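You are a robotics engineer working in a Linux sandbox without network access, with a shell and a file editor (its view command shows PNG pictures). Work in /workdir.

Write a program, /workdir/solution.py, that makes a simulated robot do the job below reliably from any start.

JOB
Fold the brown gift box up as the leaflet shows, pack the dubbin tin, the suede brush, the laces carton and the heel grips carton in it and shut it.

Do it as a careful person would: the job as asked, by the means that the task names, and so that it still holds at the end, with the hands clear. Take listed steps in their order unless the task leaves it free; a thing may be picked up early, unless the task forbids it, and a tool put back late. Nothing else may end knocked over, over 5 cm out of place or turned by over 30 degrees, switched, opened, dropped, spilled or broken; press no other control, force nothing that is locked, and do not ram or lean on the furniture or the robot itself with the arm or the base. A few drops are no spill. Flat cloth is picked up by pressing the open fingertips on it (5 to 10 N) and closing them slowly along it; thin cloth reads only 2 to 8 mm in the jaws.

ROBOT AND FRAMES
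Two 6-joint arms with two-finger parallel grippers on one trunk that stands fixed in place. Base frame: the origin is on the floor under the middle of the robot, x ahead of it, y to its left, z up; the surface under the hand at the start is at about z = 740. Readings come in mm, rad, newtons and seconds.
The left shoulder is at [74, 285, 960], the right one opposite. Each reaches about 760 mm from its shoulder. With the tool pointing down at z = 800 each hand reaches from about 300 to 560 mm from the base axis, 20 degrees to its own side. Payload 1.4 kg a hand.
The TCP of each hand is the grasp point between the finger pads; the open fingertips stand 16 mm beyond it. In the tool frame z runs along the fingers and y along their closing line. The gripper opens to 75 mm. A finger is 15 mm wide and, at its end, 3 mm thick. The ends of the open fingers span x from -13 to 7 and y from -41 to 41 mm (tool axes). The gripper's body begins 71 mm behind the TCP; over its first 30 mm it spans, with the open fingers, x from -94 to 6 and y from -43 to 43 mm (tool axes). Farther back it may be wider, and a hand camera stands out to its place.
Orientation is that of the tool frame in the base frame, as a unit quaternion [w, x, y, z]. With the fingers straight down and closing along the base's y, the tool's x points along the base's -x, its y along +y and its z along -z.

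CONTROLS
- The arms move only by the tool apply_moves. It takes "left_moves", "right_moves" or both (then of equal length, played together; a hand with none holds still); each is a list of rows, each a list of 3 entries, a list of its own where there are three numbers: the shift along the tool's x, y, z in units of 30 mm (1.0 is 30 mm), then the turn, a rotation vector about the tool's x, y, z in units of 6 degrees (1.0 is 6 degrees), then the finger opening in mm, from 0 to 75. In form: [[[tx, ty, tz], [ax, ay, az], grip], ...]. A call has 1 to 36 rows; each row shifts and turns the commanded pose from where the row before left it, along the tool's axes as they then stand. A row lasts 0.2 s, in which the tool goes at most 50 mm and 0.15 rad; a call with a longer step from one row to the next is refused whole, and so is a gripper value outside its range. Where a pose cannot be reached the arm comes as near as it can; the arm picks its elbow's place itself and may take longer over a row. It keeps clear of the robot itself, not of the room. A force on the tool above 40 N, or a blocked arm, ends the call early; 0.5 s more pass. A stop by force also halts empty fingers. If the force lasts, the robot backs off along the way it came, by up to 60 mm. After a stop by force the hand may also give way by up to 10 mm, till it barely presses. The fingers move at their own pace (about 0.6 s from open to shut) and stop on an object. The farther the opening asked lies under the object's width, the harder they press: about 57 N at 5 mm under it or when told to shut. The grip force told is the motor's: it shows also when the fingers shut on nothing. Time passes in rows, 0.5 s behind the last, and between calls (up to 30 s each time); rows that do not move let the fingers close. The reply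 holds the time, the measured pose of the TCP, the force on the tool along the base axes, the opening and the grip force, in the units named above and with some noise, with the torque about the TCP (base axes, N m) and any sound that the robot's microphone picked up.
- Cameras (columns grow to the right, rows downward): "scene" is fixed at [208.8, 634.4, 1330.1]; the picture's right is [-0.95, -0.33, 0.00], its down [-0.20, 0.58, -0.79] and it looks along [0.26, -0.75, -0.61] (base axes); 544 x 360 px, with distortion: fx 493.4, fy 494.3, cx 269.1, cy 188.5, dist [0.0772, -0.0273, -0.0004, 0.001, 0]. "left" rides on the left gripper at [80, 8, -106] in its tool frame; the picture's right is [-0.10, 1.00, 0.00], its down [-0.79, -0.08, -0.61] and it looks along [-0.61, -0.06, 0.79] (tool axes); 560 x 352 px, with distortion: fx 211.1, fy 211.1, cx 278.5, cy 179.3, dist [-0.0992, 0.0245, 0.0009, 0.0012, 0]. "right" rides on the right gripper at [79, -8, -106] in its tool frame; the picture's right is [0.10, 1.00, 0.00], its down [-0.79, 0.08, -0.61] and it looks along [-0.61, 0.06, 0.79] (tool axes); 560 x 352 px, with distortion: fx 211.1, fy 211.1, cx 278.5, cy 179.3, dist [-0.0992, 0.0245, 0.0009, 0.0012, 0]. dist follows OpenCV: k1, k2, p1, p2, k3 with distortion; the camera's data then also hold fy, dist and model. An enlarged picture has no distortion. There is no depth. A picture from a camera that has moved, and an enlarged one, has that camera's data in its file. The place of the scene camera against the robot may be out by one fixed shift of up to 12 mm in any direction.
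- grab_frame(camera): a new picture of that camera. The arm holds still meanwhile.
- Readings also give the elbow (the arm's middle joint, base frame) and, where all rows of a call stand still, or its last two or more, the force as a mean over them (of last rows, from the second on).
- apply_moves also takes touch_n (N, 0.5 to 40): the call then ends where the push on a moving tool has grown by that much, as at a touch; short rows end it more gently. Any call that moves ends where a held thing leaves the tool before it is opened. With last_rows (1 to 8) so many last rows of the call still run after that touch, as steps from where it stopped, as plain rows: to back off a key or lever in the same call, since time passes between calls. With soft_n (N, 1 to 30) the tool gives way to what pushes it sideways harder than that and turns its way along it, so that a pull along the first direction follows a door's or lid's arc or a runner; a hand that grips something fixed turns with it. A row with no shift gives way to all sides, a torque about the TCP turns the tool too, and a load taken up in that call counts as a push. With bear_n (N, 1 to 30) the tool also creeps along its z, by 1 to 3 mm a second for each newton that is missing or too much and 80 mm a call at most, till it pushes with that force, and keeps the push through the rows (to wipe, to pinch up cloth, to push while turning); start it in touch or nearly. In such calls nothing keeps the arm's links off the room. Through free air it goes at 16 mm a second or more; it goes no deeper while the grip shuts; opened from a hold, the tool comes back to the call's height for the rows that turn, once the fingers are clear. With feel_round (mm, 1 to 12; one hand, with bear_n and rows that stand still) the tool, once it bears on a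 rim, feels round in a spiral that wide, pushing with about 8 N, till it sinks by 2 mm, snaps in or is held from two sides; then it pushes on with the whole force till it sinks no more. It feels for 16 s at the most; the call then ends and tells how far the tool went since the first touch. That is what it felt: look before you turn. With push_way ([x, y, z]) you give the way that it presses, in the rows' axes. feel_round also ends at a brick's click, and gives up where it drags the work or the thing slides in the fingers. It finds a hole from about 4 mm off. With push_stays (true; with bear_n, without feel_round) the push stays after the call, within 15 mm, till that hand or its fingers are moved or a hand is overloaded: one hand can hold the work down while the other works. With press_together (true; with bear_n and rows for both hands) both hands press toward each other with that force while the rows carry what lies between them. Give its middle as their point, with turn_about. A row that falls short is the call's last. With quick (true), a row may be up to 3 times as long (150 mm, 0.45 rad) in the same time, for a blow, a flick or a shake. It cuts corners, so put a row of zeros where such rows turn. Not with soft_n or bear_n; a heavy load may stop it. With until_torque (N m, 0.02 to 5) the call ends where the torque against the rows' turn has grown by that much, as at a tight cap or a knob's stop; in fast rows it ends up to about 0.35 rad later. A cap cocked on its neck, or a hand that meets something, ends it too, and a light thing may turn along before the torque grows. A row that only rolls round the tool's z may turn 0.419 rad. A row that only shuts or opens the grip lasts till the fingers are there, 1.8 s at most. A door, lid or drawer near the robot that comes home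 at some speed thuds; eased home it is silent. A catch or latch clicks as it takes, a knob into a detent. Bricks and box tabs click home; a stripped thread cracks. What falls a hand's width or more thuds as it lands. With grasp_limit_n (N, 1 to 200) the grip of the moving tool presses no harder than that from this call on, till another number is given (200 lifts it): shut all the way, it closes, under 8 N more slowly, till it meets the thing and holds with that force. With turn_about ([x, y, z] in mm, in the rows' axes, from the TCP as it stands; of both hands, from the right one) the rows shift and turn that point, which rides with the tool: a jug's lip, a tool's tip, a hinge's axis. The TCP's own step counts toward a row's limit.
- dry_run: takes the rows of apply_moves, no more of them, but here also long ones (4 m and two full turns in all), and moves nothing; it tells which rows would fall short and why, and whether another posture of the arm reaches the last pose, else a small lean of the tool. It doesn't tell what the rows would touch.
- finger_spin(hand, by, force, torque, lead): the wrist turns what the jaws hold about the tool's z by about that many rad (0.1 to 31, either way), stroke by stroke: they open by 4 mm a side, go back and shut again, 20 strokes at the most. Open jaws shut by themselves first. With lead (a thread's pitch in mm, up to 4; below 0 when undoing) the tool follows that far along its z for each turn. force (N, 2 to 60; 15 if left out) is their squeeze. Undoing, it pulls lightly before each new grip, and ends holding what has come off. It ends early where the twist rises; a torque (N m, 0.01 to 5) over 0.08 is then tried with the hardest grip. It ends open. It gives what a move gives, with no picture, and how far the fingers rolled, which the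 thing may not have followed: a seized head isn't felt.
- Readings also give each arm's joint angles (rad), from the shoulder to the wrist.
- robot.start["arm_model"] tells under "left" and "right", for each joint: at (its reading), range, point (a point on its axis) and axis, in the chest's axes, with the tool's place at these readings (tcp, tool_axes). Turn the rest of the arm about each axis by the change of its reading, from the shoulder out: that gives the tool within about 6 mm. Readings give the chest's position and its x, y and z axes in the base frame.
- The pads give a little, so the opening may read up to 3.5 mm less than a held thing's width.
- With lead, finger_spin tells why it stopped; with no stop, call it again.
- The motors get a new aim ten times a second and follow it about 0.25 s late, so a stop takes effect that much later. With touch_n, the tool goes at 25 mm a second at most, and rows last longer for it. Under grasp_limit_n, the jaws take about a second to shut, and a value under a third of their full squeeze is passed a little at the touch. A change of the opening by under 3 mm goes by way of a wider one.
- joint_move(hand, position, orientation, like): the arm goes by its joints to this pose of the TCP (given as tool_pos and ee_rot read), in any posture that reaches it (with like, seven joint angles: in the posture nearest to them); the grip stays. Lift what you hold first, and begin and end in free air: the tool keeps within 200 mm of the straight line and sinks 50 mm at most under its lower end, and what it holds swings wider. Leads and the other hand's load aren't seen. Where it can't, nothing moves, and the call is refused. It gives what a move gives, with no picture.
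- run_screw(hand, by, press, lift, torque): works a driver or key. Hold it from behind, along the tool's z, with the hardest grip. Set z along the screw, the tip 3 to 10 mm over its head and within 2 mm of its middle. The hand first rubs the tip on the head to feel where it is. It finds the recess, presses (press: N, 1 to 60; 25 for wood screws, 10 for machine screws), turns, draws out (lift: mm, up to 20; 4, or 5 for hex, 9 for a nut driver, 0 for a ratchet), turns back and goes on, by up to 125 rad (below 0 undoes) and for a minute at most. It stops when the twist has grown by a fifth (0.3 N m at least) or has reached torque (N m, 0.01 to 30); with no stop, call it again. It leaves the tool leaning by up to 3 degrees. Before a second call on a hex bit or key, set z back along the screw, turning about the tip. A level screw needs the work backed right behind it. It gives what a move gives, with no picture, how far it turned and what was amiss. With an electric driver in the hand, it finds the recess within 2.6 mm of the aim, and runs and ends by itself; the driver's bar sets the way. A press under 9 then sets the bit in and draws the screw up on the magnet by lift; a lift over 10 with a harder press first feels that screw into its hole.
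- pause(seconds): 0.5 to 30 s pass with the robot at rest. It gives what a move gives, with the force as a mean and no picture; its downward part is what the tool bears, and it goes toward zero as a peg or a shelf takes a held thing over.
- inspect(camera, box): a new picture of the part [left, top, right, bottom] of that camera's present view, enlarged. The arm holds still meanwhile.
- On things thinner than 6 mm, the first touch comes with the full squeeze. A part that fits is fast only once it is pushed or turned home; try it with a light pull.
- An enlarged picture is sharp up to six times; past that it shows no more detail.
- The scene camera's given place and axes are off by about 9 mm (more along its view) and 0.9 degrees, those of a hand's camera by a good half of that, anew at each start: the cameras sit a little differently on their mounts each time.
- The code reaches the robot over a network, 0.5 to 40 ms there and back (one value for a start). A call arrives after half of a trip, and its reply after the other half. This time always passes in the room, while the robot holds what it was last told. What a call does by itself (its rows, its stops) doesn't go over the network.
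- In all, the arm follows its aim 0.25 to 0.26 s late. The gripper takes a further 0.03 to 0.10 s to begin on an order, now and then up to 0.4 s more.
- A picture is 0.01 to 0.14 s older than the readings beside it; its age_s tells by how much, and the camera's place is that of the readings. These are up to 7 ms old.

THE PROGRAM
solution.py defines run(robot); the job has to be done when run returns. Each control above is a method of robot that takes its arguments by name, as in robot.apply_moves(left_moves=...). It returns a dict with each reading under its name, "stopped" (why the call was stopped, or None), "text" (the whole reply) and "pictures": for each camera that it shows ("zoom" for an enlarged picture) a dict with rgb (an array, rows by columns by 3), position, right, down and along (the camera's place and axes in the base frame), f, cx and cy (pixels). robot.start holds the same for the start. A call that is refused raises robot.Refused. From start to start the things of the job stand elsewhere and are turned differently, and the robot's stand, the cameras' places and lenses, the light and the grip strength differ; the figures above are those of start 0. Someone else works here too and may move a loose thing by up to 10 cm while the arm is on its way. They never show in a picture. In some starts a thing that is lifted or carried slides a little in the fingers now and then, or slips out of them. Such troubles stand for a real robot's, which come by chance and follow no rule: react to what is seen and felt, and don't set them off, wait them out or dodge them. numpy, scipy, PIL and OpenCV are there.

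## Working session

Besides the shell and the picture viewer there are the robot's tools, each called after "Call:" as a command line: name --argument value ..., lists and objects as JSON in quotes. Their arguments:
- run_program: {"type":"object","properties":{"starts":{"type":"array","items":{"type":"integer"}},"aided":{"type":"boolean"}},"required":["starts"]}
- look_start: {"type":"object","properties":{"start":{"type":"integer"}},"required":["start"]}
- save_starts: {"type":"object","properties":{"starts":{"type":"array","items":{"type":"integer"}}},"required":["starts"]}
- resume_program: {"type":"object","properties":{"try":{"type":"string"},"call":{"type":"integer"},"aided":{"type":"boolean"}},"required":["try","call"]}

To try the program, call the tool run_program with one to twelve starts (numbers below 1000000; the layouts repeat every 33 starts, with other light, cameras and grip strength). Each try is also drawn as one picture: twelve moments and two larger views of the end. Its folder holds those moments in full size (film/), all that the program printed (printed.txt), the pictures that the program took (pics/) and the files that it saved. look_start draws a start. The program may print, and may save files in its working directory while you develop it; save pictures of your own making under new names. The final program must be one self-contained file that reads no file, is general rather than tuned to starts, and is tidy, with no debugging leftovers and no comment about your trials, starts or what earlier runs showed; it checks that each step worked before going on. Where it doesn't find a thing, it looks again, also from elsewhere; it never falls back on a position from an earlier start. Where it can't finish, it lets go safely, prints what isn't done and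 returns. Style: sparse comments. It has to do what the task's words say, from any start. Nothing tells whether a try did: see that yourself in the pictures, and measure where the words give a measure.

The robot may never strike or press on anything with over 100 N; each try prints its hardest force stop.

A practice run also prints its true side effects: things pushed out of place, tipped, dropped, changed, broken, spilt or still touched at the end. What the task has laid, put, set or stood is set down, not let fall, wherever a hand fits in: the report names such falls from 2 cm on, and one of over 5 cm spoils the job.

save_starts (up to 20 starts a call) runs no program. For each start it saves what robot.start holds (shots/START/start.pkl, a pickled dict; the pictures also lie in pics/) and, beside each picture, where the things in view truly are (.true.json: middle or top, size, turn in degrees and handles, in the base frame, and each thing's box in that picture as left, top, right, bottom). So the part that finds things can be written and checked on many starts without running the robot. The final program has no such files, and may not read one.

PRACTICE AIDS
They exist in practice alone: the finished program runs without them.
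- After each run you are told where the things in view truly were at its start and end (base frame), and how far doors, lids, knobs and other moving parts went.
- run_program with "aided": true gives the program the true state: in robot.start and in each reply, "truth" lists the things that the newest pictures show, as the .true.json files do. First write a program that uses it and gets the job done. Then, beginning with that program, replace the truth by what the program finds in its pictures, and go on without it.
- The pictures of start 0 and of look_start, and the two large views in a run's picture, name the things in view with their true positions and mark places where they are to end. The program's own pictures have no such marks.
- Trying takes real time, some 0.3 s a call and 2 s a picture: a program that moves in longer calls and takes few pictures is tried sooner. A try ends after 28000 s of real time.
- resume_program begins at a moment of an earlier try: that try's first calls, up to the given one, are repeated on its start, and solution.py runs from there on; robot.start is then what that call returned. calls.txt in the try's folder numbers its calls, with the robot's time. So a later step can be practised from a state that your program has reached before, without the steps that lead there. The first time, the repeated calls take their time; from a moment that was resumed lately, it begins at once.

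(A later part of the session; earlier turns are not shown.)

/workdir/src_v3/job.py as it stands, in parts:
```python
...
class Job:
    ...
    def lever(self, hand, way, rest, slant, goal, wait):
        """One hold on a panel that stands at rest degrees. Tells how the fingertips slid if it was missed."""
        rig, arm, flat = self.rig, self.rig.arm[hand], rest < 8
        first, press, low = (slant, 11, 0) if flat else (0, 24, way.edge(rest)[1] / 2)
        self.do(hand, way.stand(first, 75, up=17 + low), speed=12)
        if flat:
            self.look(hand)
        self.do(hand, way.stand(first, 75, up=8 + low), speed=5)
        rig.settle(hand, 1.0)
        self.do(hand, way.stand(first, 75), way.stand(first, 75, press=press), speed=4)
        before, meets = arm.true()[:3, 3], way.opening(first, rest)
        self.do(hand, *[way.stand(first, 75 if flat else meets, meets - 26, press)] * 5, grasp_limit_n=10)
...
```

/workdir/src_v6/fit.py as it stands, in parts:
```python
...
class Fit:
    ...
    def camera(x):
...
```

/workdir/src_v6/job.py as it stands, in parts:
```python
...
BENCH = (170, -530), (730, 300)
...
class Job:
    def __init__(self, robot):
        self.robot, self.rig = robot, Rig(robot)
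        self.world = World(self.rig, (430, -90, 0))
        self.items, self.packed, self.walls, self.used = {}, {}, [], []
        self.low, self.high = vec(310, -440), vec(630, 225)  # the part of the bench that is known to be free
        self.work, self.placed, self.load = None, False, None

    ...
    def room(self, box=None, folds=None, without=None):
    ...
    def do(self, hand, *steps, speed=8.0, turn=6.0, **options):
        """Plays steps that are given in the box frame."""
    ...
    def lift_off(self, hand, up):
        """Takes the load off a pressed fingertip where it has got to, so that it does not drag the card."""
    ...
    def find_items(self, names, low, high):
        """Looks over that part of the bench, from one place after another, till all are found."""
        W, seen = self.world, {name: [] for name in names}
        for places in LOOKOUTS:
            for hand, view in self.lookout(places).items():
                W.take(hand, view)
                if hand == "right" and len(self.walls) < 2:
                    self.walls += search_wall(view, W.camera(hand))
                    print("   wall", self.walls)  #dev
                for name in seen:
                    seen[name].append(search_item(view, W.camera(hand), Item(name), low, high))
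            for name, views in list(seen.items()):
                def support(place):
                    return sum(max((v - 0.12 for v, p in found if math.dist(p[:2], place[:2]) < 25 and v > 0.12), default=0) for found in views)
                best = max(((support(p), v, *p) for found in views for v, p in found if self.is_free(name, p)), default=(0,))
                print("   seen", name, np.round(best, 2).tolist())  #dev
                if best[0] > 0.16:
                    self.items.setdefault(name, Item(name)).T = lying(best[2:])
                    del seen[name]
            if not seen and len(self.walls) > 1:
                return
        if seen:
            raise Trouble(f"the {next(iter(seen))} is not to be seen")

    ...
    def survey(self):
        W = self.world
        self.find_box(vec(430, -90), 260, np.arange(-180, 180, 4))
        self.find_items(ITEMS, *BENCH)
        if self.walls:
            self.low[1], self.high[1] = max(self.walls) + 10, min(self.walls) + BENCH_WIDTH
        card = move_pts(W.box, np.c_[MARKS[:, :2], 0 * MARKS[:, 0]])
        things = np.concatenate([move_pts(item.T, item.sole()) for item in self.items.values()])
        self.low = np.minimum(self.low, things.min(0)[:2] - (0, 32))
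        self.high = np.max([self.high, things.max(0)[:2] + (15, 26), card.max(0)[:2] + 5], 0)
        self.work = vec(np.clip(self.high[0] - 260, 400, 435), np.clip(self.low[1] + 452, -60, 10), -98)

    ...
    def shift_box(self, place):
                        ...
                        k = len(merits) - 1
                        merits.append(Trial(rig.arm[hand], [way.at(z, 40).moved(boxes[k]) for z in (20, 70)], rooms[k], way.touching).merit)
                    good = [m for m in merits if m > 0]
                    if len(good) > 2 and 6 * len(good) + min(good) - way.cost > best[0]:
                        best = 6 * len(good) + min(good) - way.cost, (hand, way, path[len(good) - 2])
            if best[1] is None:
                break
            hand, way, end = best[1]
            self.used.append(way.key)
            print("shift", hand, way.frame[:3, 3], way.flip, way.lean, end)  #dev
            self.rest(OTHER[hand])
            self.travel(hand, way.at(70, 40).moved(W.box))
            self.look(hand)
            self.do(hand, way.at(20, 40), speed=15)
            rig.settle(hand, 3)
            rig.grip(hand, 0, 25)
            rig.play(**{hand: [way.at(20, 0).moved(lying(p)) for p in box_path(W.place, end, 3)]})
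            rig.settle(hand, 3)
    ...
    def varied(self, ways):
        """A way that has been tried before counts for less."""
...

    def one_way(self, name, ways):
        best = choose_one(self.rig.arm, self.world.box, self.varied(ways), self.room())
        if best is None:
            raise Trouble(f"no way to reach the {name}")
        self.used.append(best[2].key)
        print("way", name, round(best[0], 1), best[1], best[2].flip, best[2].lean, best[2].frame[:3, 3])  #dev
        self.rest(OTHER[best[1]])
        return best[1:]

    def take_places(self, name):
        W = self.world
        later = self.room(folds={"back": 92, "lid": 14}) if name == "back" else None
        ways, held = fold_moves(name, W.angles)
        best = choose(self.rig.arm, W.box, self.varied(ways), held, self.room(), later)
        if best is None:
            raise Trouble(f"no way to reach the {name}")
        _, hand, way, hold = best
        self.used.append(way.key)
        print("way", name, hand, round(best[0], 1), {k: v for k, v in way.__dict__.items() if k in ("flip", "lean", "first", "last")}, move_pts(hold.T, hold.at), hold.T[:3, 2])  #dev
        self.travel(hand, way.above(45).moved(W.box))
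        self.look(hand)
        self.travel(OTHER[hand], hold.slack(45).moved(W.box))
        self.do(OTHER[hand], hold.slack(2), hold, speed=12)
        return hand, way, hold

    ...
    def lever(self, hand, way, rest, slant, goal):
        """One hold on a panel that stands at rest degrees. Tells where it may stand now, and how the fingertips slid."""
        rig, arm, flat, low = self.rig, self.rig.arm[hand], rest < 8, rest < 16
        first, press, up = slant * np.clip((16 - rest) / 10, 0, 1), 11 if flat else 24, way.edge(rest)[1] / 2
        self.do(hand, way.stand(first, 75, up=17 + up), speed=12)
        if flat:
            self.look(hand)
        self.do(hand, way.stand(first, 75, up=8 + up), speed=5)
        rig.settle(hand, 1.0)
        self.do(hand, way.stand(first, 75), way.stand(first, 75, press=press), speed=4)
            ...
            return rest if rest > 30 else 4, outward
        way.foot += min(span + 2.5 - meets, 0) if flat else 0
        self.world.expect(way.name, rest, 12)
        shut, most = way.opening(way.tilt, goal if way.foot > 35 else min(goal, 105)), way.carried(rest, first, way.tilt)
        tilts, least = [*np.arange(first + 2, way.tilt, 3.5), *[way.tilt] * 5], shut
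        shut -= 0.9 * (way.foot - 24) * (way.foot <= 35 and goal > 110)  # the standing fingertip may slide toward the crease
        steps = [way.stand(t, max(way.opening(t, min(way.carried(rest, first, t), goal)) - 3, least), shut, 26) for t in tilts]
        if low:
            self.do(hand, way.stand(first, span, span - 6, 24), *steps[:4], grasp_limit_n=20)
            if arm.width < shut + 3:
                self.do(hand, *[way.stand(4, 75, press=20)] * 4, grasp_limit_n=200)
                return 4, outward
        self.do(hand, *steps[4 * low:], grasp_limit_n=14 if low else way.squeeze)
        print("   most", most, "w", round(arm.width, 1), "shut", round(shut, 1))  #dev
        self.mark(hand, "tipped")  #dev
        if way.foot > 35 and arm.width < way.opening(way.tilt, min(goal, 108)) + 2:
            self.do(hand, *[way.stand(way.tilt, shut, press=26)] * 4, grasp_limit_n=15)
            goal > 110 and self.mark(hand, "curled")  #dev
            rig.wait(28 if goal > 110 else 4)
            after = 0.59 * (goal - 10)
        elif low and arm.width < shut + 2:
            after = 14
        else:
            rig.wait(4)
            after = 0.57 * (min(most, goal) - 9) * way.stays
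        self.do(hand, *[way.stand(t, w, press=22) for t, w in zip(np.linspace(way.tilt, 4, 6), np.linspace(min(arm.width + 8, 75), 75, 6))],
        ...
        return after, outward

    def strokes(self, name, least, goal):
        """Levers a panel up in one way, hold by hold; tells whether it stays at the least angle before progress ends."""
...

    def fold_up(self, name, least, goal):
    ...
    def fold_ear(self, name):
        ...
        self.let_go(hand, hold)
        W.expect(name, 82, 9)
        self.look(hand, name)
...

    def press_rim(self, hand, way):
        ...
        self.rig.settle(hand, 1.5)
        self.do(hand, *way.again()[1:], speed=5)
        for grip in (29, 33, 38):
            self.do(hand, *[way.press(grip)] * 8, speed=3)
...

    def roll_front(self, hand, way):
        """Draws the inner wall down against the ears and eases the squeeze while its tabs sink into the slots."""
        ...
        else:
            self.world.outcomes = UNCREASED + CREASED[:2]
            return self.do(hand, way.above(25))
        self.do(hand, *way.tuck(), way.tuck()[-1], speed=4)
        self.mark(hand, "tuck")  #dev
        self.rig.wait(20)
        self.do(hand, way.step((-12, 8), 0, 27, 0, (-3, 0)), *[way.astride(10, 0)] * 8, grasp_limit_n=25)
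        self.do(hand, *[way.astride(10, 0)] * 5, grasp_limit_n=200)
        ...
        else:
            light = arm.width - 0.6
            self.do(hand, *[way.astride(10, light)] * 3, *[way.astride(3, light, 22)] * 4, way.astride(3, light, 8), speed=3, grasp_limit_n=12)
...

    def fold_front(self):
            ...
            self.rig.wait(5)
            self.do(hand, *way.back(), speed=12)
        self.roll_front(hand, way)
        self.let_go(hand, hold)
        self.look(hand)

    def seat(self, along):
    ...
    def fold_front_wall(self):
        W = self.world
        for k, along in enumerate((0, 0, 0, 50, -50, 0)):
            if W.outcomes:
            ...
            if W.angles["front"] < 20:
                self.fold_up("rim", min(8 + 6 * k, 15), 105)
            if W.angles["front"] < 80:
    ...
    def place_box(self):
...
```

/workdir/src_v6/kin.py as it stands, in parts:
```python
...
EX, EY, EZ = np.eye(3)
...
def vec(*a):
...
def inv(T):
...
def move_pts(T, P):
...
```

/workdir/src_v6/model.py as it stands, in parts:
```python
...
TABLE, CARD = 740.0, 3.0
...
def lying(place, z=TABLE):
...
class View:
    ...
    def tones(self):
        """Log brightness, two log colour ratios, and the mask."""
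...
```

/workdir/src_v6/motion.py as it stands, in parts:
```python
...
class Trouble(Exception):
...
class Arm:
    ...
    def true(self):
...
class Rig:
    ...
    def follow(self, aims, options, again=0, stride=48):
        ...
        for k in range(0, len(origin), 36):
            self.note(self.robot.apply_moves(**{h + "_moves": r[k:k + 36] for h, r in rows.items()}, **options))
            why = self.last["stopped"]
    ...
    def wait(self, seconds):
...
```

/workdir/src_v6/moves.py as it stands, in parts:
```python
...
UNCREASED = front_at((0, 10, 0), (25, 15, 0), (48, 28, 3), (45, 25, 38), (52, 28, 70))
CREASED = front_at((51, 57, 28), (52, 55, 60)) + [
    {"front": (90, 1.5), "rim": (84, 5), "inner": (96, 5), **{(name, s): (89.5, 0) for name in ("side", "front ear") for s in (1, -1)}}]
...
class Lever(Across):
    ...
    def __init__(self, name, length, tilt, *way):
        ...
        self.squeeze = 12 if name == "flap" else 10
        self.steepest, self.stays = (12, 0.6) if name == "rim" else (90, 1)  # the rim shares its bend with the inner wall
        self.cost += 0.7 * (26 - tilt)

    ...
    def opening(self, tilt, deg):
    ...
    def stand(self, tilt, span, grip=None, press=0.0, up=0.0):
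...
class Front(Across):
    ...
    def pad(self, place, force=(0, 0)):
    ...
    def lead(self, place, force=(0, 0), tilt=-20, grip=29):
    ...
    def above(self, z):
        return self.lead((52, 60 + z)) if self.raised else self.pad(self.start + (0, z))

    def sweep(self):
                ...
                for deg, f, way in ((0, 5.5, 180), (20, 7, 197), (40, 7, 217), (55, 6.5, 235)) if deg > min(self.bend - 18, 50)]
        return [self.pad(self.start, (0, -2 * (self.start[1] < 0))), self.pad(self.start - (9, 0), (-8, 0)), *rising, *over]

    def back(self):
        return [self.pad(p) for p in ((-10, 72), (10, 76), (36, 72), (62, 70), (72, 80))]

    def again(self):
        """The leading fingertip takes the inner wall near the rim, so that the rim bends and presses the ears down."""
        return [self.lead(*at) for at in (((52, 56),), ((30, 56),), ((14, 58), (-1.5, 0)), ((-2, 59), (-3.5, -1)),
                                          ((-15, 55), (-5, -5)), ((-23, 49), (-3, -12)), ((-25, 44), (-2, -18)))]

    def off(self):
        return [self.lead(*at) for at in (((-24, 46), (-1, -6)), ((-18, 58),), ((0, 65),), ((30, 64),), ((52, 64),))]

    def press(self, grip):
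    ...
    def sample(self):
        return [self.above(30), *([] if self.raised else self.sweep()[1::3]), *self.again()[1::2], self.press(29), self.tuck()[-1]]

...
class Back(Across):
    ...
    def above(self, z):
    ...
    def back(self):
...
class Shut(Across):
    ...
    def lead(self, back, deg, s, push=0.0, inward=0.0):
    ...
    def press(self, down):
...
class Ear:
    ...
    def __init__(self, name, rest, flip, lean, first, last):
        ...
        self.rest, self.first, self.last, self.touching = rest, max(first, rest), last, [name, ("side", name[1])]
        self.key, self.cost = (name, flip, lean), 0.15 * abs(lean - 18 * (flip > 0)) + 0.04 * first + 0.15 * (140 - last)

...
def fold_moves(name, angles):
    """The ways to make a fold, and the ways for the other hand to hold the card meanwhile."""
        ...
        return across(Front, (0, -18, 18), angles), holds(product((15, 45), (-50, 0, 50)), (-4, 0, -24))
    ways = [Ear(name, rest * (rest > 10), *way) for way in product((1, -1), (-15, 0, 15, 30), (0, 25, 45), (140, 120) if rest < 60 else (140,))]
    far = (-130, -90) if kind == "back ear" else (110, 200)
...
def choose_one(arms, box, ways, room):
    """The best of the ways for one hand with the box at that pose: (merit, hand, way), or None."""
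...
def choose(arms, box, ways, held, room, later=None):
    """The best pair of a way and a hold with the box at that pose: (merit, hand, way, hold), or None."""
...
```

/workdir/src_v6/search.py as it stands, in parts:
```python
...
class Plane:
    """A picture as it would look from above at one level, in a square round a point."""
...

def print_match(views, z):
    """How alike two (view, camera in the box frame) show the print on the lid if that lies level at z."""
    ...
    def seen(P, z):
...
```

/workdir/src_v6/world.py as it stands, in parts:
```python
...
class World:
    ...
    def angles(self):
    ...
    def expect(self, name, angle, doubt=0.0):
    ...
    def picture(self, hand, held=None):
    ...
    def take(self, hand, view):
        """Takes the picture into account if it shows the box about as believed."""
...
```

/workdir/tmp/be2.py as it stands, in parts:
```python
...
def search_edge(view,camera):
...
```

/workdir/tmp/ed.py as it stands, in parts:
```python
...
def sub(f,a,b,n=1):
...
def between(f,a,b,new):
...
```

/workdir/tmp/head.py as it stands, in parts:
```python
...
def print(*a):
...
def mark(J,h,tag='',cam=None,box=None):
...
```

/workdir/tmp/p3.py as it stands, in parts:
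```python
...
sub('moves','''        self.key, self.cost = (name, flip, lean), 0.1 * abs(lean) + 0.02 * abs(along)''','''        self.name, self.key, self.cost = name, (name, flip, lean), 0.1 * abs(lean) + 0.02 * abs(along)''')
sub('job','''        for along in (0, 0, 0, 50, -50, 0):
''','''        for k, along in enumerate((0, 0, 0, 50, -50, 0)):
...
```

```bash
cd /workdir; for a in "98 285 288" "100 300 303" "100 347 350" "101 246 249" "125 280 283" "99 264 267" "113 373 376" "117 358 361" "118 343 346" "121 333 336" "127 293 296"; do set -- $a; echo "= $1"; ./py tmp/tr.py 082_start$1 $2 $3 | sed 's/q \[[^]]*\]//; s/apart.*//; s/apply_moves//' | tail -3; done
```

```text
= 98
286  5 grip 41.06 10 tip [-127.9    2.     0.2] z [0.02, 0.17, -0.99]  F [-0.1 -0.6 13.5] w 67.4 8.4 
287  8 grip 29.71 20 tip [-128.7    1.     6.3] z [-0.23, 0.16, -0.96]  F [-2.  -0.4 25.4] w 57.3 11.5 
288  9 grip 29.71 14 tip [-128.     1.    12.7] z [-0.52, 0.15, -0.84]  F [-1.3  1.6 23.4] w 46.5 6.7 
= 100
301  5 grip 41.06 10 tip [-126.2    3.3    0.8] z [0.02, 0.17, -0.98]  F [-1.2 -3.3 14.2] w 67.7 9.4 
302  8 grip 29.71 20 tip [-128.3    2.4    6.8] z [-0.21, 0.16, -0.96]  F [-2.8 -2.2 25.1] w 57.1 14.8 
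303  9 grip 29.71 14 tip [-114.6    2.     8.6] z [-0.48, 0.17, -0.86]  F [-1.5 -2.9 23.5] w 30.6 0.0 
= 100
348  5 grip 40.91 10 tip [-126.9   -0.2    0.1] z [0.03, 0.33, -0.94]  F [-1.3 -1.3 14.9] w 64.6 9.4 
349  8 grip 29.78 20 tip [-135.3   -4.5    4.4] z [-0.25, 0.3, -0.92]  F [-1.1  1.4 23.9] w 42.8 20.3 
350  9 grip 29.78 14 tip [-128.6   -1.9   11.3] z [-0.49, 0.31, -0.81]  F [-3.4 -0.7 23.8] w 42.5 11.5 
= 101
247  5 grip 41.06 10 tip [-127.2    2.5   -0.2] z [0.03, 0.17, -0.99]  F [ 0.   0.7 13.6] w 68.0 6.4 
248  8 grip 29.71 20 tip [-127.8   -0.2    5.9] z [-0.22, 0.15, -0.96]  F [-0.6 -1.  24.8] w 59.7 13.1 
249  9 grip 29.71 14 tip [-129.6    0.5   12.5] z [-0.53, 0.16, -0.83]  F [-3.5 -2.2 23.9] w 42.9 8.3 
= 125
281  5 grip 41.06 10 tip [-128.     7.     1.3] z [0.03, 0.18, -0.98]  F [-0.7 -0.1 17. ] w 66.1 6.2 
282  8 grip 29.71 20 tip [-133.5    4.4    7.6] z [-0.25, 0.17, -0.95]  F [-2.1  0.4 26.6] w 49.0 10.7 
283  9 grip 29.71 14 tip [-129.9    5.6   14.5] z [-0.52, 0.17, -0.84]  F [-4.1 -1.1 24.8] w 42.9 13.0 
= 99
265  5 grip 41.06 10 tip [-126.3  -13.7   -1.3] z [0.04, 0.01, -1.0]  F [ 0.5 -1.2 12.4] w 68.4 7.4 
266  8 grip 29.71 20 tip [-129.2  -14.4    4.4] z [-0.23, 0.0, -0.97]  F [-2.1  0.1 23.2] w 51.6 9.9 
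267  9 grip 29.71 14 tip [-120.2  -15.9    7. ] z [-0.5, 0.0, -0.87]  F [-2.6 -1.6 21.2] w 33.1 0.0 
= 113
373  5 grip 41.06 10 tip [-128.3  -16.8    0.5] z [0.03, 0.0, -1.0]  F [ 1.2  4.1 14.2] w 67.9 6.2 
374  8 grip 29.71 20 tip [-126.4  -17.5    7.5] z [-0.21, -0.0, -0.98]  F [-4.7 -1.6 26.5] w 65.0 16.6 
375  9 grip 29.71 14 tip [-121.9  -18.    13.5] z [-0.51, 0.0, -0.86]  F [-0.5  1.6 23.8] w 50.7 0.0 
= 117
359  5 grip 41.06 10 tip [-126.9  -15.2   -0.2] z [0.04, 0.01, -1.0]  F [ 1.   0.4 13.8] w 67.6 8.7 
360  8 grip 29.71 20 tip [-125.7  -16.3    6.2] z [-0.21, -0.0, -0.98]  F [-2.9 -2.  24.2] w 60.1 15.7 
361  9 grip 29.71 14 tip [-123.2  -16.5   10.2] z [-0.51, 0.0, -0.86]  F [-4.4 -3.1 23.4] w 38.8 0.0 
= 118
344  5 grip 41.06 10 tip [-125.9    1.6    1.9] z [0.04, 0.16, -0.99]  F [-2.1 -1.2 12.9] w 68.2 6.4 
345  8 grip 29.71 20 tip [-126.3   -2.7    8.6] z [-0.22, 0.14, -0.97]  F [-1.6  1.4 26.6] w 62.2 14.1 
346  9 grip 29.71 14 tip [-128.9   -2.9   14.8] z [-0.53, 0.15, -0.84]  F [-2.8  1.2 25.2] w 43.4 9.9 
= 121
334  5 grip 41.06 10 tip [-126.4    1.7   -0.5] z [0.03, 0.01, -1.0]  F [ 0.2  3.4 13.8] w 68.7 7.0 
335  8 grip 29.71 20 tip [-125.4    1.3    5.6] z [-0.2, 0.0, -0.98]  F [-3.5 -3.9 24.5] w 61.6 13.5 
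336  9 grip 29.71 14 tip [-127.5    1.1   12.2] z [-0.52, 0.01, -0.85]  F [-1.2 -0.8 23.5] w 43.5 14.6 
= 127
294  5 grip 41.06 10 tip [-126.2  -10.4    1. ] z [0.03, 0.02, -1.0]  F [ 0.8 -0.3 14.9] w 70.3 8.0 
295  8 grip 29.71 20 tip [-122.1  -11.6    8. ] z [-0.19, 0.01, -0.98]  F [-3.9 -2.2 26. ] w 68.1 14.3 
296  9 grip 29.71 14 tip [-115.2  -11.9   17.2] z [-0.49, 0.02, -0.87]  F [-4.4 -2.  26.8] w 61.8 9.3 
```

```bash
cd /workdir && for s in 98 100 101 125 118 121 99; do awk '/CKPT turn-box/{f=1} /CKPT fold-left-front/{f=0} f' runs/082_start$s/dev.txt | grep -E "^way|measure|end at" | cut -c1-170; done; cat src/world.py
```

```text
way ('front ear', 1) left 4.2 {'flip': 1, 'lean': 30, 'first': 25, 'last': 120} [110. -60.   3.] [-0.2  0.2 -1. ]
   measure ('front ear', 1) 0 -> 0 5.4 1.7
219 end at [-46.9  66.9  23.5] err [-2.  -2.3 -1.8] F [-10.2 -12.5   0.3] w 2.3 31.9 box[436, -66, 743]y260t1 Lfe=119 Rbe=1 Ls=89 lid=1 Rs=84
   measure ('front ear', 1) 89 -> 90 2.3 2.3
way ('front ear', 1) left 4.2 {'flip': 1, 'lean': 30, 'first': 25, 'last': 120} [110. -60.   3.] [-0.2  0.2 -1. ]
   measure ('front ear', 1) 0 -> 0 5.9 -0.1
233 end at [-48.6  62.4  18.7] err [-3.7 -6.8 -6.6] F [ -7.1 -11.3  -0.1] w 2.4 26.1 box[433, -24, 745]y265t2 Lfe=118 Ls=88 fw=1 lid=2 Rs=83 Lbe=1
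   measure ('front ear', 1) 87 -> 87 2.8 2.2
way ('front ear', 1) left 4.2 {'flip': 1, 'lean': 30, 'first': 25, 'last': 120} [110. -60.   3.] [-0.2  0.2 -1. ]
   measure ('front ear', 1) 0 -> 0 4.9 1.2
178 end at [-46.4  58.9  17.2] err [ -1.5 -10.3  -8. ] F [ -7.7 -12.   -1.2] w 2.4 25.6 box[437, -26, 744]y266t1 Lfe=117 Ls=87 lid=2 Rs=83
   measure ('front ear', 1) 87 -> 72 3.8 2.7
way ('front ear', 1) left 5.2 {'flip': 1, 'lean': 30, 'first': 0, 'last': 120} [110. -60.   3.] [-0.2  0.2 -1. ]
   measure ('front ear', 1) 0 -> 0 3.5 0.4
214 end at [-43.5  63.1  21.3] err [ 1.4 -6.1 -4. ] F [ -8.  -10.2  -0.2] w 2.3 26.4 box[408, -59, 742]y264t0 Lfe=118 Ls=88 bw=-1 lid=1 Rs=82
   measure ('front ear', 1) 70 -> 69 4.7 2.1
way ('front ear', 1) left 5.2 {'flip': 1, 'lean': 30, 'first': 0, 'last': 120} [110. -60.   3.] [-0.2  0.2 -1. ]
   measure ('front ear', 1) 0 -> 0 4.6 0.3
255 end at [-46.3  64.5  22.6] err [-1.4 -4.7 -2.7] F [ -8.9 -10.8   0.7] w 2.4 27.3 box[414, -40, 743]y267t1 Lfe=119 Ls=89 Rs=82
   measure ('front ear', 1) 88 -> 87 3.0 3.1
way ('front ear', 1) left 7.2 {'flip': 1, 'lean': 30, 'first': 25, 'last': 140} [110. -60.   3.] [-0.4  0.4 -0.8]
   measure ('front ear', 1) 0 -> 0 6.0 0.3
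244 end at [-38.9  73.6  20.6] err [-4.3 -4.3 -4.2] F [ -9.1 -13.    0.2] w 2.4 27.0 box[439, 8, 744]y262t1 Lfe=138 Rbe=1 Ls=87 bw=-2 lid=2 fw=1 Rs=84
   measure ('front ear', 1) 84 -> 84 2.0 0.5
way ('front ear', 1) left 9.6 {'flip': 1, 'lean': 15, 'first': 0, 'last': 140} [110. -60.   3.] [-0.6  0.  -0.8]
   measure ('front ear', 1) 0 -> 0 6.1 0.0
188 end at [-34.5  69.6  21. ] err [ 0.2 -8.3 -3.6] F [ -6.8 -12.2  -0.6] w 2.4 23.7 box[402, 7, 745]y261t2 Lfe=138 Ls=89 Rbe=-6 bw=-1 lid=2 fw=1 Lbe=1 Rs=85
   measure ('front ear', 1) 84 -> 84 5.0 1.0


# ---------------------------------------------------------------- what is known of the arms and the box

FOLDS = NAMES[1:]
JOINT_DOUBT = vec(1.2, 1.5, 2.0, 3.0, 2.5, 2.5)  # degrees, fixed for a start
PLAY_DOUBT = vec(0.45, 0.5, 0.6, 0.9, 0.7, 0.9)  # degrees, changes as a joint moves


class World:
    """A Kalman filter over the joints' errors, the box's place and its folds."""

    def __init__(self, rig, place):
        self.rig = rig
        self.mean = np.r_[np.zeros(24), place, np.zeros(len(FOLDS))]
        self.cov = np.diag(np.r_[JOINT_DOUBT, PLAY_DOUBT, JOINT_DOUBT, PLAY_DOUBT, np.zeros(3 + len(FOLDS))] ** 2)
        self.outcomes = []  # what may have become of the folds, {name: (angle, doubt)} each; the next picture decides

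    @property
    def place(self):
        return self.mean[24:27].copy()

    @property
    def box(self):
        return lying(self.place)

    @property
    def angles(self):
        return dict(zip(FOLDS, self.mean[27:]))

    def loosen(self, shift, turn):
        self.cov[24:27, 24:27] += np.diag(vec(shift, shift, turn) ** 2)

    def moved_to(self, box_in_tool, tool):
        box = tool @ box_in_tool
        self.mean[24:27] = box[0, 3], box[1, 3], heading(box[:3, 0])
        self.loosen(9, 4)

    def supposing(self, folds):
        mean, cov = self.mean.copy(), self.cov.copy()
        for name, (angle, doubt) in folds.items():
            k = 27 + FOLDS.index(name)
            mean[k], cov[k], cov[:, k] = angle, 0, 0
            cov[k, k] = doubt ** 2
        return mean, cov

    def expect(self, name, angle, doubt=0.0):
        self.mean, self.cov = self.supposing({name: (angle, doubt)})

    def age(self, hand):
        arm, k = self.rig.arm[hand], 6 + 12 * HANDS.index(hand)
        keep = np.ones(len(self.mean))
        keep[k:k + 6] = 0.97 * np.exp(-np.degrees(arm.travel) / 12)
        arm.travel = np.zeros(6)
        self.mean *= keep
        self.cov *= np.outer(keep, keep)
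        self.cov[k:k + 6, k:k + 6] += np.diag(PLAY_DOUBT ** 2 * (1 - keep[k:k + 6] ** 2))

    def picture(self, hand, held=None):
        arm = self.rig.arm[hand]
        reply = self.rig.robot.grab_frame(camera=hand)
        view = View(reply["pictures"][hand])
        if arm.mount is None or arm.mount_quality < 0.4 and arm.width > 70:
            mount, quality = camera_mount(view, inv(arm.read) @ view.T, arm.width)
            print("mount", hand, mount[:3, 3], round(quality, 2))  #dev
            if quality >= arm.mount_quality:
                arm.mount, arm.mount_quality = mount, quality
        view.mask = finger_mask(view, view.T @ inv(arm.mount), arm.width, held)
        other = self.rig.arm[OTHER[hand]]
        mask_balls(view, self.camera(hand), hull(other.hand, other.q + other.offset, other.width), RADII + 3)
        self.reply = reply  #dev
        self.age(hand)
        return view

    def camera(self, hand):
        return self.rig.arm[hand].true() @ self.rig.arm[hand].mount

    def fitted(self, hand, view, mean, cov):
        """The fit of a hand's picture to that belief, and the belief after it."""
        arm, k = self.rig.arm[hand], 12 * HANDS.index(hand)
        free = [j for j in range(27, len(mean)) if cov[j, j] > 0.01]
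        pick = np.eye(len(mean))
        A = np.r_[pick[k:k + 6] + pick[k + 6:k + 12], pick[24:27], pick[free]]
        S = A @ cov @ A.T
        L, known = np.linalg.cholesky(S), dict(zip(FOLDS, mean[27:]))

        def scene(z):
            y = A @ mean + L @ z
            camera = arm_frames(hand, arm.q + np.radians(y[:6]))[-1] @ arm.mount
            return [inv(lying(y[6:9])) @ camera], {**known, **{FOLDS[j - 27]: a for j, a in zip(free, y[9:])}}

        fit = Fit([view], scene, np.full(len(S), 1.3))
        left = np.linalg.inv(np.eye(len(S)) + 0.5 * (fit.H - np.eye(len(S))) / 1.3 ** 2)
        gain = cov @ A.T @ np.linalg.inv(S)
        return fit, mean + gain @ L @ fit.x, cov - gain @ (S - L @ left @ L.T) @ gain.T

    def believe(self, mean, cov):
        self.mean, self.cov = mean, cov
        for i, h in enumerate(HANDS):
            self.rig.arm[h].set_offset(np.radians(mean[12 * i:12 * i + 6] + mean[12 * i + 6:12 * i + 12]))

    def take(self, hand, view):
        """Takes the picture into account if it shows the box about as believed."""
        priors = [self.supposing(folds) for folds in self.outcomes or [{}]]
        tried = [(*self.fitted(hand, view, *prior), prior) for prior in priors]
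        fit, mean, cov, prior = max(tried, key=lambda t: (t[0].quality - 0.27) * t[0].count)
        self.fit = fit  #dev
        self.outcomes and print("   outcomes", [(round(t[0].quality, 2), t[0].count) for t in tried])  #dev
        if fit.count < 25 or fit.quality < 0.32:
            self.mean, self.cov = prior
            return False
        self.believe(mean, cov)
        self.outcomes = []
        return True

    def measure(self, hand, view, name):
        """Reads a fold's angle off a picture that has been taken into account, however far it is from the belief."""
        tried, values = scan_fold(view, inv(self.box) @ self.camera(hand), self.angles, name, -6, 126)
        near = abs(tried - self.angles[name]) < 5
        best = np.argmax(values + 0.7 * near + 0.1 * values * near)
        print("   measure", name, round(self.angles[name]), "->", tried[best], values[best].round(1), values[abs(tried - tried[best]) > 14].max().round(1))  #dev
        if values[best] > 1.5 and not near[best]:
            self.expect(name, tried[best], 4)

    def try_place(self, views, place, doubt):
        """The belief after the pictures, with the box near that place: (merit, quality, mean, cov)."""
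        mean, cov, fits = self.mean.copy(), self.cov.copy(), []
        mean[24:27], cov[24:27], cov[:, 24:27] = place, 0, 0
        cov[24:27, 24:27] = np.diag(vec(doubt, doubt, 2.5) ** 2)
        for hand, view in views.items():
            fit, *after = self.fitted(hand, view, mean, cov)
            fits.append(fit)
            if fit.count >= 25 and fit.quality > 0.33:
                mean, cov = after
        quality = max((f.quality for f in fits if f.count >= 60), default=0)
        return sum((f.quality - 0.3) * f.count for f in fits), quality, mean, cov

    def search(self, views, places, doubt):
        """Looks for the box at these places, and at those that would look much like the best of them."""
        tried = [self.try_place(views, place, doubt) for place in places]
        x, y, turn = max(tried, key=lambda t: t[0])[2][24:27]
        twins = [(43, 0), (-43, 0)] + [(u, 180) for u in (-43, 0, 43, 110)] * bool(max(self.mean[27:]) < 20)
        tried += [self.try_place(views, (*move_pts(lying((x, y, turn)), u * EX)[:2], wrap(turn + more)), 10) for u, more in twins]
        _, quality, mean, cov = max(tried, key=lambda t: t[0])
        print("search", [(round(t[0]), round(t[1], 2)) for t in tried], mean[24:27])  #dev
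        if quality > 0.41:
            self.believe(mean, cov)
            self.loosen(8 * bool(self.outcomes), 0)
        return quality > 0.41
```

```bash
cd /workdir/tmp && cat > p1.py <<'E'
from ed import *
sub('moves','''        return self.lead((52, 60 + z)) if self.raised else''','''        return self.lead((64, 60 + z)) if self.raised else''')
sub('moves','''((-10, 72), (10, 76), (36, 72), (62, 70), (72, 80))]''','''((-10, 72), (10, 76), (36, 73), (60, 73), (70, 90), (102, 90))]''')
between('moves','    def again(self):','    def off(self):','''    def again(self):
        """The wall goes up by whichever fingertip meets it; then the leading one bends the rim, which presses the ears down."""
        rising = [self.lead(place, force, -47, 40) for place, force in (
            ((66, 54), (0, 0)), ((38, 54), (0, 0)), ((22, 54), (-1.5, 0)), ((7, 55), (-3, 0)), ((-8, 57), (-5, -0.5)),
            ((-18, 59), (-8, -2)), ((-25, 59), (-10, -4)))]
        return [*rising, self.lead((-25.5, 51), (-7, -11), -34, 33), self.lead((-25, 44), (-2, -18))]

''')
sub('moves','''*self.again()[1::2], self.press(29)''','''*self.again()[::3], self.press(29)''')
sub('moves','''(140, 120) if rest < 60''','''(140, 130, 120) if rest < 60''')
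sub('moves','''0.15 * (140 - last)''','''0.25 * (140 - last)''')
sub('moves','''self.pad(self.start - (9, 0), (-8, 0))''','''self.pad(self.start - (9, 0), (-8, -1.5 * (self.start[1] < 0)))''')
sub('job','''W.expect(name, 82, 9)''','''W.expect(name, 0.59 * way.last, 5)''')
sub('job','''            self.world.outcomes = UNCREASED + CREASED[:2]
            return self.do(hand, way.above(25))
''','''            self.world.outcomes = UNCREASED + CREASED[:2]
            return self.do(hand, way.above(25))
        if move_pts(inv(self.world.box) @ arm.true(), arm.goal.at)[0] < -53:  # down the wrong side of the inner wall
            self.world.outcomes = UNCREASED + CREASED[:2]
            return self.lift_off(hand, 55)
''')
sub('job','light = arm.width - 0.6','light = arm.width - 1.5')
sub('job','''        self.do(hand, *way.again()[1:], speed=5)
''','''        self.do(hand, *way.again()[1:-2], speed=5)
        self.mark(hand, "upright")  #dev
        self.do(hand, *way.again()[-2:], speed=3, turn=4)
''')
sub('job','''            self.do(hand, *way.back(), speed=12)
        self.roll_front(hand, way)
''','''            self.do(hand, *way.back(), speed=12)
            W.take(hand, W.picture(hand))
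        if W.outcomes or W.angles["front"] > 20:
            self.roll_front(hand, way)
''')
sub('job','''                self.fold_up("rim", min(8 + 6 * k, 15), 105)''','''                W.expect("rim", min(W.angles["rim"], 5) if W.angles["rim"] < 16 else W.angles["rim"], 1.5)
                self.fold_up("rim", 8, 105)''')
sub('job','''for k, along in enumerate((0, 0, 0, 50, -50, 0)):''','''for along in (0, 0, 0, 50, -50, 0):''')
sub('job','''        way.foot += min(span + 2.5 - meets, 0) if flat else 0
        self.world.expect(way.name, rest, 12)
''','''        way.foot += min(span + 2.5 - meets, 0) if flat else 0
        self.world.expect(way.name, rest, 12)
        after = self.crease(hand, way, span, first) if way.name == "rim" else self.carry(hand, way, span, first, rest, goal)
        tilts = np.linspace(way.tilt if after > 4 else 4, 4, 6)
        self.do(hand, *[way.stand(t, w, press=22) for t, w in zip(tilts, np.linspace(min(arm.width + 8, 75), 75, 6))], grasp_limit_n=200)
        return after, outward

    def crease(self, hand, way, span, first):
        """Tilts with the edge of the inner wall. The jaws close little by little, lest the standing fingertip slide onto the rim."""
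        tilts = [*np.arange(first + 2, way.tilt, 3.5), *[way.tilt] * 5]
        steps = [way.stand(t, span - 3 - 0.2 * t, span - 7.5 - 3.3 * np.clip(k // 2 - 1, 0, 3), 26) for k, t in enumerate(tilts)]
        self.do(hand, way.stand(first, span, span - 3.5, 24), *steps[:4], grasp_limit_n=20)
        print("   bite", self.rig.arm[hand].width, self.rig.last[hand + "_grip_force"])  #dev
        if self.rig.last[hand + "_grip_force"] < 1.5:
            return 4
        self.do(hand, *steps[4:], grasp_limit_n=20)
        self.mark(hand, "tipped")  #dev
        self.rig.wait(6)
        return 11 if self.rig.last[hand + "_grip_force"] > 1.5 else 5.5

    def carry(self, hand, way, span, first, rest, goal):
        """Tilts with the panel's edge on the pad; tells where the panel may stand afterwards."""
        rig, arm, low = self.rig, self.rig.arm[hand], rest < 16
''')
between('job','''            if arm.width < shut + 3:''','''    def strokes(self''','''            if arm.width < shut + 3:
                return 4
        self.do(hand, *steps[4 * low:], grasp_limit_n=14 if low else way.squeeze)
        print("   most", most, "w", round(arm.width, 1), "shut", round(shut, 1))  #dev
        self.mark(hand, "tipped")  #dev
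        if way.foot > 35 and arm.width < way.opening(way.tilt, min(goal, 108)) + 2:
            self.do(hand, *[way.stand(way.tilt, shut, press=26)] * 4, grasp_limit_n=15)
            goal > 110 and self.mark(hand, "curled")  #dev
            rig.wait(28 if goal > 110 else 4)
            return 0.59 * (goal - 10)
        if low and arm.width < shut + 2:
            return 14
        rig.wait(4)
        return 0.57 * (min(most, goal) - 9)

''')
sub('job','''        rig, arm, flat, low = self.rig, self.rig.arm[hand], rest < 8, rest < 16
''','''        rig, arm, flat = self.rig, self.rig.arm[hand], rest < 8
''')
sub('moves','''        self.steepest, self.stays = (12, 0.6) if name == "rim" else (90, 1)  # the rim shares its bend with the inner wall
''','''        self.steepest = 12 if name == "rim" else 90
''')
# bench edge
sub('search','''def print_match(''','''def search_edge(view, camera):
    """The x at which the bench begins, in a list if it is plain to see."""
    plane = Plane(view, camera, TABLE, (200, np.clip(camera[1, 3], -250, 50)), 125, 2.5)
    wood = np.ma.array(plane.tones[..., :3] @ (-0.25, 1, 1), mask=~plane.seen)
    steps = np.ma.median(wood[4:] - wood[:-4], 1).filled(0) * (plane.seen.sum(1)[2:-2] > 25)
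    return [plane.origin[0] + plane.cell * (2 + steps.argmax())] if steps.max() > 0.12 else []


def print_match(''')
sub('job','''self.items, self.packed, self.walls, self.used = {}, {}, [], []''','''self.items, self.packed, self.walls, self.edges, self.used = {}, {}, [], [], []''')
sub('job','''                if hand == "right" and len(self.walls) < 2:''','''                self.edges += search_edge(view, W.camera(hand)) * (self.work is None)
                if hand == "right" and len(self.walls) < 2:''')
sub('job','''        self.work = vec(np.clip(self.high[0] - 260, 400, 435), np.clip(self.low[1] + 452, -60, 10), -98)''','''        self.edge = min(max(self.edges, default=self.low[0]), 305)
        print("edge", self.edges)  #dev
        self.work = vec(np.clip(max(self.high[0] - 260, self.edge + 140), 405, 440), np.clip(self.low[1] + 452, -60, 10), -98)''')
sub('job','''self.work, self.placed, self.load = None, False, None''','''self.edge, self.work, self.placed, self.load = BENCH[0][0], None, False, None''')
between('job','''    def one_way(self, name, ways):''','''        self.used.append(best[2].key)''','''    def within_reach(self, name, choice):
        """What choice makes of the box's pose; where that is None, the box is slid to a better place first."""
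        best = choice(self.world.box)
        for shift in ((0, 0), (20, 0), (0, -22), (0, 22), (20, -22), (20, 22), (-15, 0)) if best is None and self.placed else ():
            place = self.work + (*shift, 0)
            if math.dist(place[:2], self.world.place[:2]) > 12 and choice(lying(place)):
                self.work = place
                self.place_box()
                best = choice(self.world.box)
                break
        if best is None:
            raise Trouble(f"no way to reach the {name}")
        return best

    def one_way(self, name, ways):
        def choice(box):
            """A fingertip that bears on the card beyond the bench's edge would tip it off."""
            safe = [way for way in ways if not self.placed or move_pts(box @ way.frame, -20 * EY)[0] > self.edge + 18]
            return choose_one(self.rig.arm, box, safe, self.room(box))

        self.varied(ways)
        best = self.within_reach(name, choice)
''')
between('job','''        later = self.room(folds=''','''        self.used.append(way.key)
        print("way", name, hand''','''        ways, held = fold_moves(name, W.angles)
        self.varied(ways)
        _, hand, way, hold = self.within_reach(name, lambda box: choose(
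            self.rig.arm, box, ways, held, self.room(box), self.room(box, {"back": 92, "lid": 14}) if name == "back" else None))
''')
E
python3 p1.py; cd ..; cat tmp/ed.py; sh b.sh; cat tmp/f1.py; grep -n "def lever" -A75 src/job.py | sed -n 1,60p
```

```text
import sys
def sub(f,a,b,n=1):
    p=f'/workdir/src/{f}.py'; s=open(p).read()
    assert s.count(a)>=1,(f,'missing',a[:60]); assert n==0 or s.count(a)==n,(f,s.count(a),a[:60])
    open(p,'w').write(s.replace(a,b))
def between(f,a,b,new):
    p=f'/workdir/src/{f}.py'; s=open(p).read(); assert s.count(a)==1,(f,s.count(a),a); i=s.index(a); j=s.index(b,i+1) if b else len(s)
    open(p,'w').write(s[:i]+new+s[j:])
from fake import *
import io,contextlib,traceback
from multiprocessing import Pool
def one(s):
    J=fake_job(s); W=J.world; out=io.StringIO(); t=time.time(); stage='survey'; mer=[]
    with contextlib.redirect_stdout(out):
      try:
        J.survey()
        for sd in(1,-1):
            stage='side'; h,w=J.one_way(('side',sd),lever_moves(('side',sd))); J.travel(h,w.set_for(0).stand(-2,75,up=55).moved(W.box)); W.expect(('side',sd),86)
        stage='shift'; J.shift_box(J.work)
        if 'short' not in sys.argv:
          for n in(('front ear',1),('front ear',-1),('back ear',-1),('back ear',1)): stage=n; J.fold_ear(n)
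          stage='pry'; h,w=J.one_way('rim',lever_moves('rim')); J.travel(h,w.set_for(0).stand(-2,75,up=55).moved(W.box)); W.expect('rim',14); stage='front'; J.fold_front(); W.believe(*W.supposing(CREASED[1])); J.fold_front(); W.believe(*W.supposing(CREASED[2])); J.seat(0); W.outcomes=[]
          for n,a in((('wing',1),88),(('wing',-1),88),('flap',54)):
            stage=n; h,w=J.one_way(n,lever_moves(n)); J.travel(h,w.set_for(0).stand(-2,75,up=55).moved(W.box)); W.expect(n,a)
          stage='back'; J.fold_back()
        else:
          for k,v in FOLDED.items(): W.expect(k,v)
        for n in ITEMS: stage=n; J.pack(n)
        stage='shut'; J.shut(); stage='ok'
      except Trouble as e: stage=f'{stage}: {e}'
    txt=out.getvalue(); open(f'tmp/fake/{s}.txt','w').write(txt)
    return f"{s} {stage} t={time.time()-t:.0f} sides {[l.split()[3] for l in txt.split(chr(10)) if l.startswith('way (') and 'side' in l]} picks {txt.count('carry')} shifts {txt.count('shift')} work {J.work} bounds {J.low} {J.high}"
if __name__=='__main__':
    os.makedirs('tmp/fake',exist_ok=True)
    for l in Pool(2).imap(one,[int(a) for a in sys.argv[1:] if a.isdigit()] or range(33)): print(l,flush=True)
336:    def lever(self, hand, way, rest, slant, goal):
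337-        """One hold on a panel that stands at rest degrees. Tells where it may stand now, and how the fingertips slid."""
338-        rig, arm, flat = self.rig, self.rig.arm[hand], rest < 8
339-        first, press, up = slant * np.clip((16 - rest) / 10, 0, 1), 11 if flat else 24, way.edge(rest)[1] / 2
340-        self.do(hand, way.stand(first, 75, up=17 + up), speed=12)
341-        if flat:
342-            self.look(hand)
343-        self.do(hand, way.stand(first, 75, up=8 + up), speed=5)
344-        rig.settle(hand, 1.0)
345-        self.do(hand, way.stand(first, 75), way.stand(first, 75, press=press), speed=4)
346-        before, meets = arm.true()[:3, 3], way.opening(first, rest)
347-        self.do(hand, *[way.stand(first, 75 if flat else meets, meets - (26 if flat else 31), press)] * 5, grasp_limit_n=10)
348-        span, outward = arm.width, (arm.true()[:3, 3] - before) @ (self.world.box @ way.frame)[:3, 1]
349-        print("   rest", round(rest), "foot", round(way.foot), "slant", round(slant, 1), "span", round(span - meets, 1), "outward", round(outward, 1), rig.last[hand + "_grip_force"])  #dev
350-        if span < meets - (way.foot - 5 if flat else 28):
351-            self.do(hand, *[way.stand(first, 75, press=press / 2)] * 3, grasp_limit_n=200)
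352-            return rest if rest > 30 else 4, outward
353-        way.foot += min(span + 2.5 - meets, 0) if flat else 0
354-        self.world.expect(way.name, rest, 12)
355-        after = self.crease(hand, way, span, first) if way.name == "rim" else self.carry(hand, way, span, first, rest, goal)
356-        tilts = np.linspace(way.tilt if after > 4 else 4, 4, 6)
357-        self.do(hand, *[way.stand(t, w, press=22) for t, w in zip(tilts, np.linspace(min(arm.width + 8, 75), 75, 6))], grasp_limit_n=200)
358-        return after, outward
359-
360-    def crease(self, hand, way, span, first):
361-        """Tilts with the edge of the inner wall. The jaws close little by little, lest the standing fingertip slide onto the rim."""
362-        tilts = [*np.arange(first + 2, way.tilt, 3.5), *[way.tilt] * 5]
363-        steps = [way.stand(t, span - 3 - 0.2 * t, span - 7.5 - 3.3 * np.clip(k // 2 - 1, 0, 3), 26) for k, t in enumerate(tilts)]
364-        self.do(hand, way.stand(first, span, span - 3.5, 24), *steps[:4], grasp_limit_n=20)
365-        print("   bite", self.rig.arm[hand].width, self.rig.last[hand + "_grip_force"])  #dev
366-        if self.rig.last[hand + "_grip_force"] < 1.5:
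367-            return 4
368-        self.do(hand, *steps[4:], grasp_limit_n=20)
369-        self.mark(hand, "tipped")  #dev
370-        self.rig.wait(6)
371-        return 11 if self.rig.last[hand + "_grip_force"] > 1.5 else 5.5
372-
373-    def carry(self, hand, way, span, first, rest, goal):
374-        """Tilts with the panel's edge on the pad; tells where the panel may stand afterwards."""
375-        rig, arm, low = self.rig, self.rig.arm[hand], rest < 16
376-        shut, most = way.opening(way.tilt, goal if way.foot > 35 else min(goal, 105)), way.carried(rest, first, way.tilt)
377-        tilts, least = [*np.arange(first + 2, way.tilt, 3.5), *[way.tilt] * 5], shut
378-        shut -= 0.9 * (way.foot - 24) * (way.foot <= 35 and goal > 110)  # the standing fingertip may slide toward the crease
379-        steps = [way.stand(t, max(way.opening(t, min(way.carried(rest, first, t), goal)) - 3, least), shut, 26) for t in tilts]
380-        if low:
381-            self.do(hand, way.stand(first, span, span - 6, 24), *steps[:4], grasp_limit_n=20)
382-            if arm.width < shut + 3:
383-                return 4
384-        self.do(hand, *steps[4 * low:], grasp_limit_n=14 if low else way.squeeze)
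385-        print("   most", most, "w", round(arm.width, 1), "shut", round(shut, 1))  #dev
386-        self.mark(hand, "tipped")  #dev
387-        if way.foot > 35 and arm.width < way.opening(way.tilt, min(goal, 108)) + 2:
388-            self.do(hand, *[way.stand(way.tilt, shut, press=26)] * 4, grasp_limit_n=15)
389-            goal > 110 and self.mark(hand, "curled")  #dev
390-            rig.wait(28 if goal > 110 else 4)
391-            return 0.59 * (goal - 10)
392-        if low and arm.width < shut + 2:
393-            return 14
394-        rig.wait(4)
395-        return 0.57 * (min(most, goal) - 9)
```

```bash
cd /workdir && timeout 500 ./py tmp/f1.py 19 28 32 1 2>&1 | tail -40
```

```text
19 side: no way to reach the ('side', -1) t=0 sides ['9.3'] picks 0 shifts 0 work [440.  -41.3 -98. ] bounds [ 310.  -493.3] [671.9 268. ]
multiprocessing.pool.RemoteTraceback: 
"""
Traceback (most recent call last):
  File "/workdir/tmp/f1.py", line 13, in one
    for n in(('front ear',1),('front ear',-1),('back ear',-1),('back ear',1)): stage=n; J.fold_ear(n)
                                                                                        ~~~~~~~~~~^^^
  File "job", line 425, in fold_ear
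  File "job", line 325, in take_places
NameError: name 'best' is not defined
"""

The above exception was the direct cause of the following exception:

Traceback (most recent call last):
  File "/workdir/tmp/f1.py", line 27, in <module>
    for l in Pool(2).imap(one,[int(a) for a in sys.argv[1:] if a.isdigit()] or range(33)): print(l,flush=True)
             ~~~~~~~~~~~~^^^^^^^^^^^^^^^^^^^^^^^^^^^^^^^^^^^^^^^^^^^^^^^^^^^^^^^^^^^^^^^^
NameError: name 'best' is not defined
```

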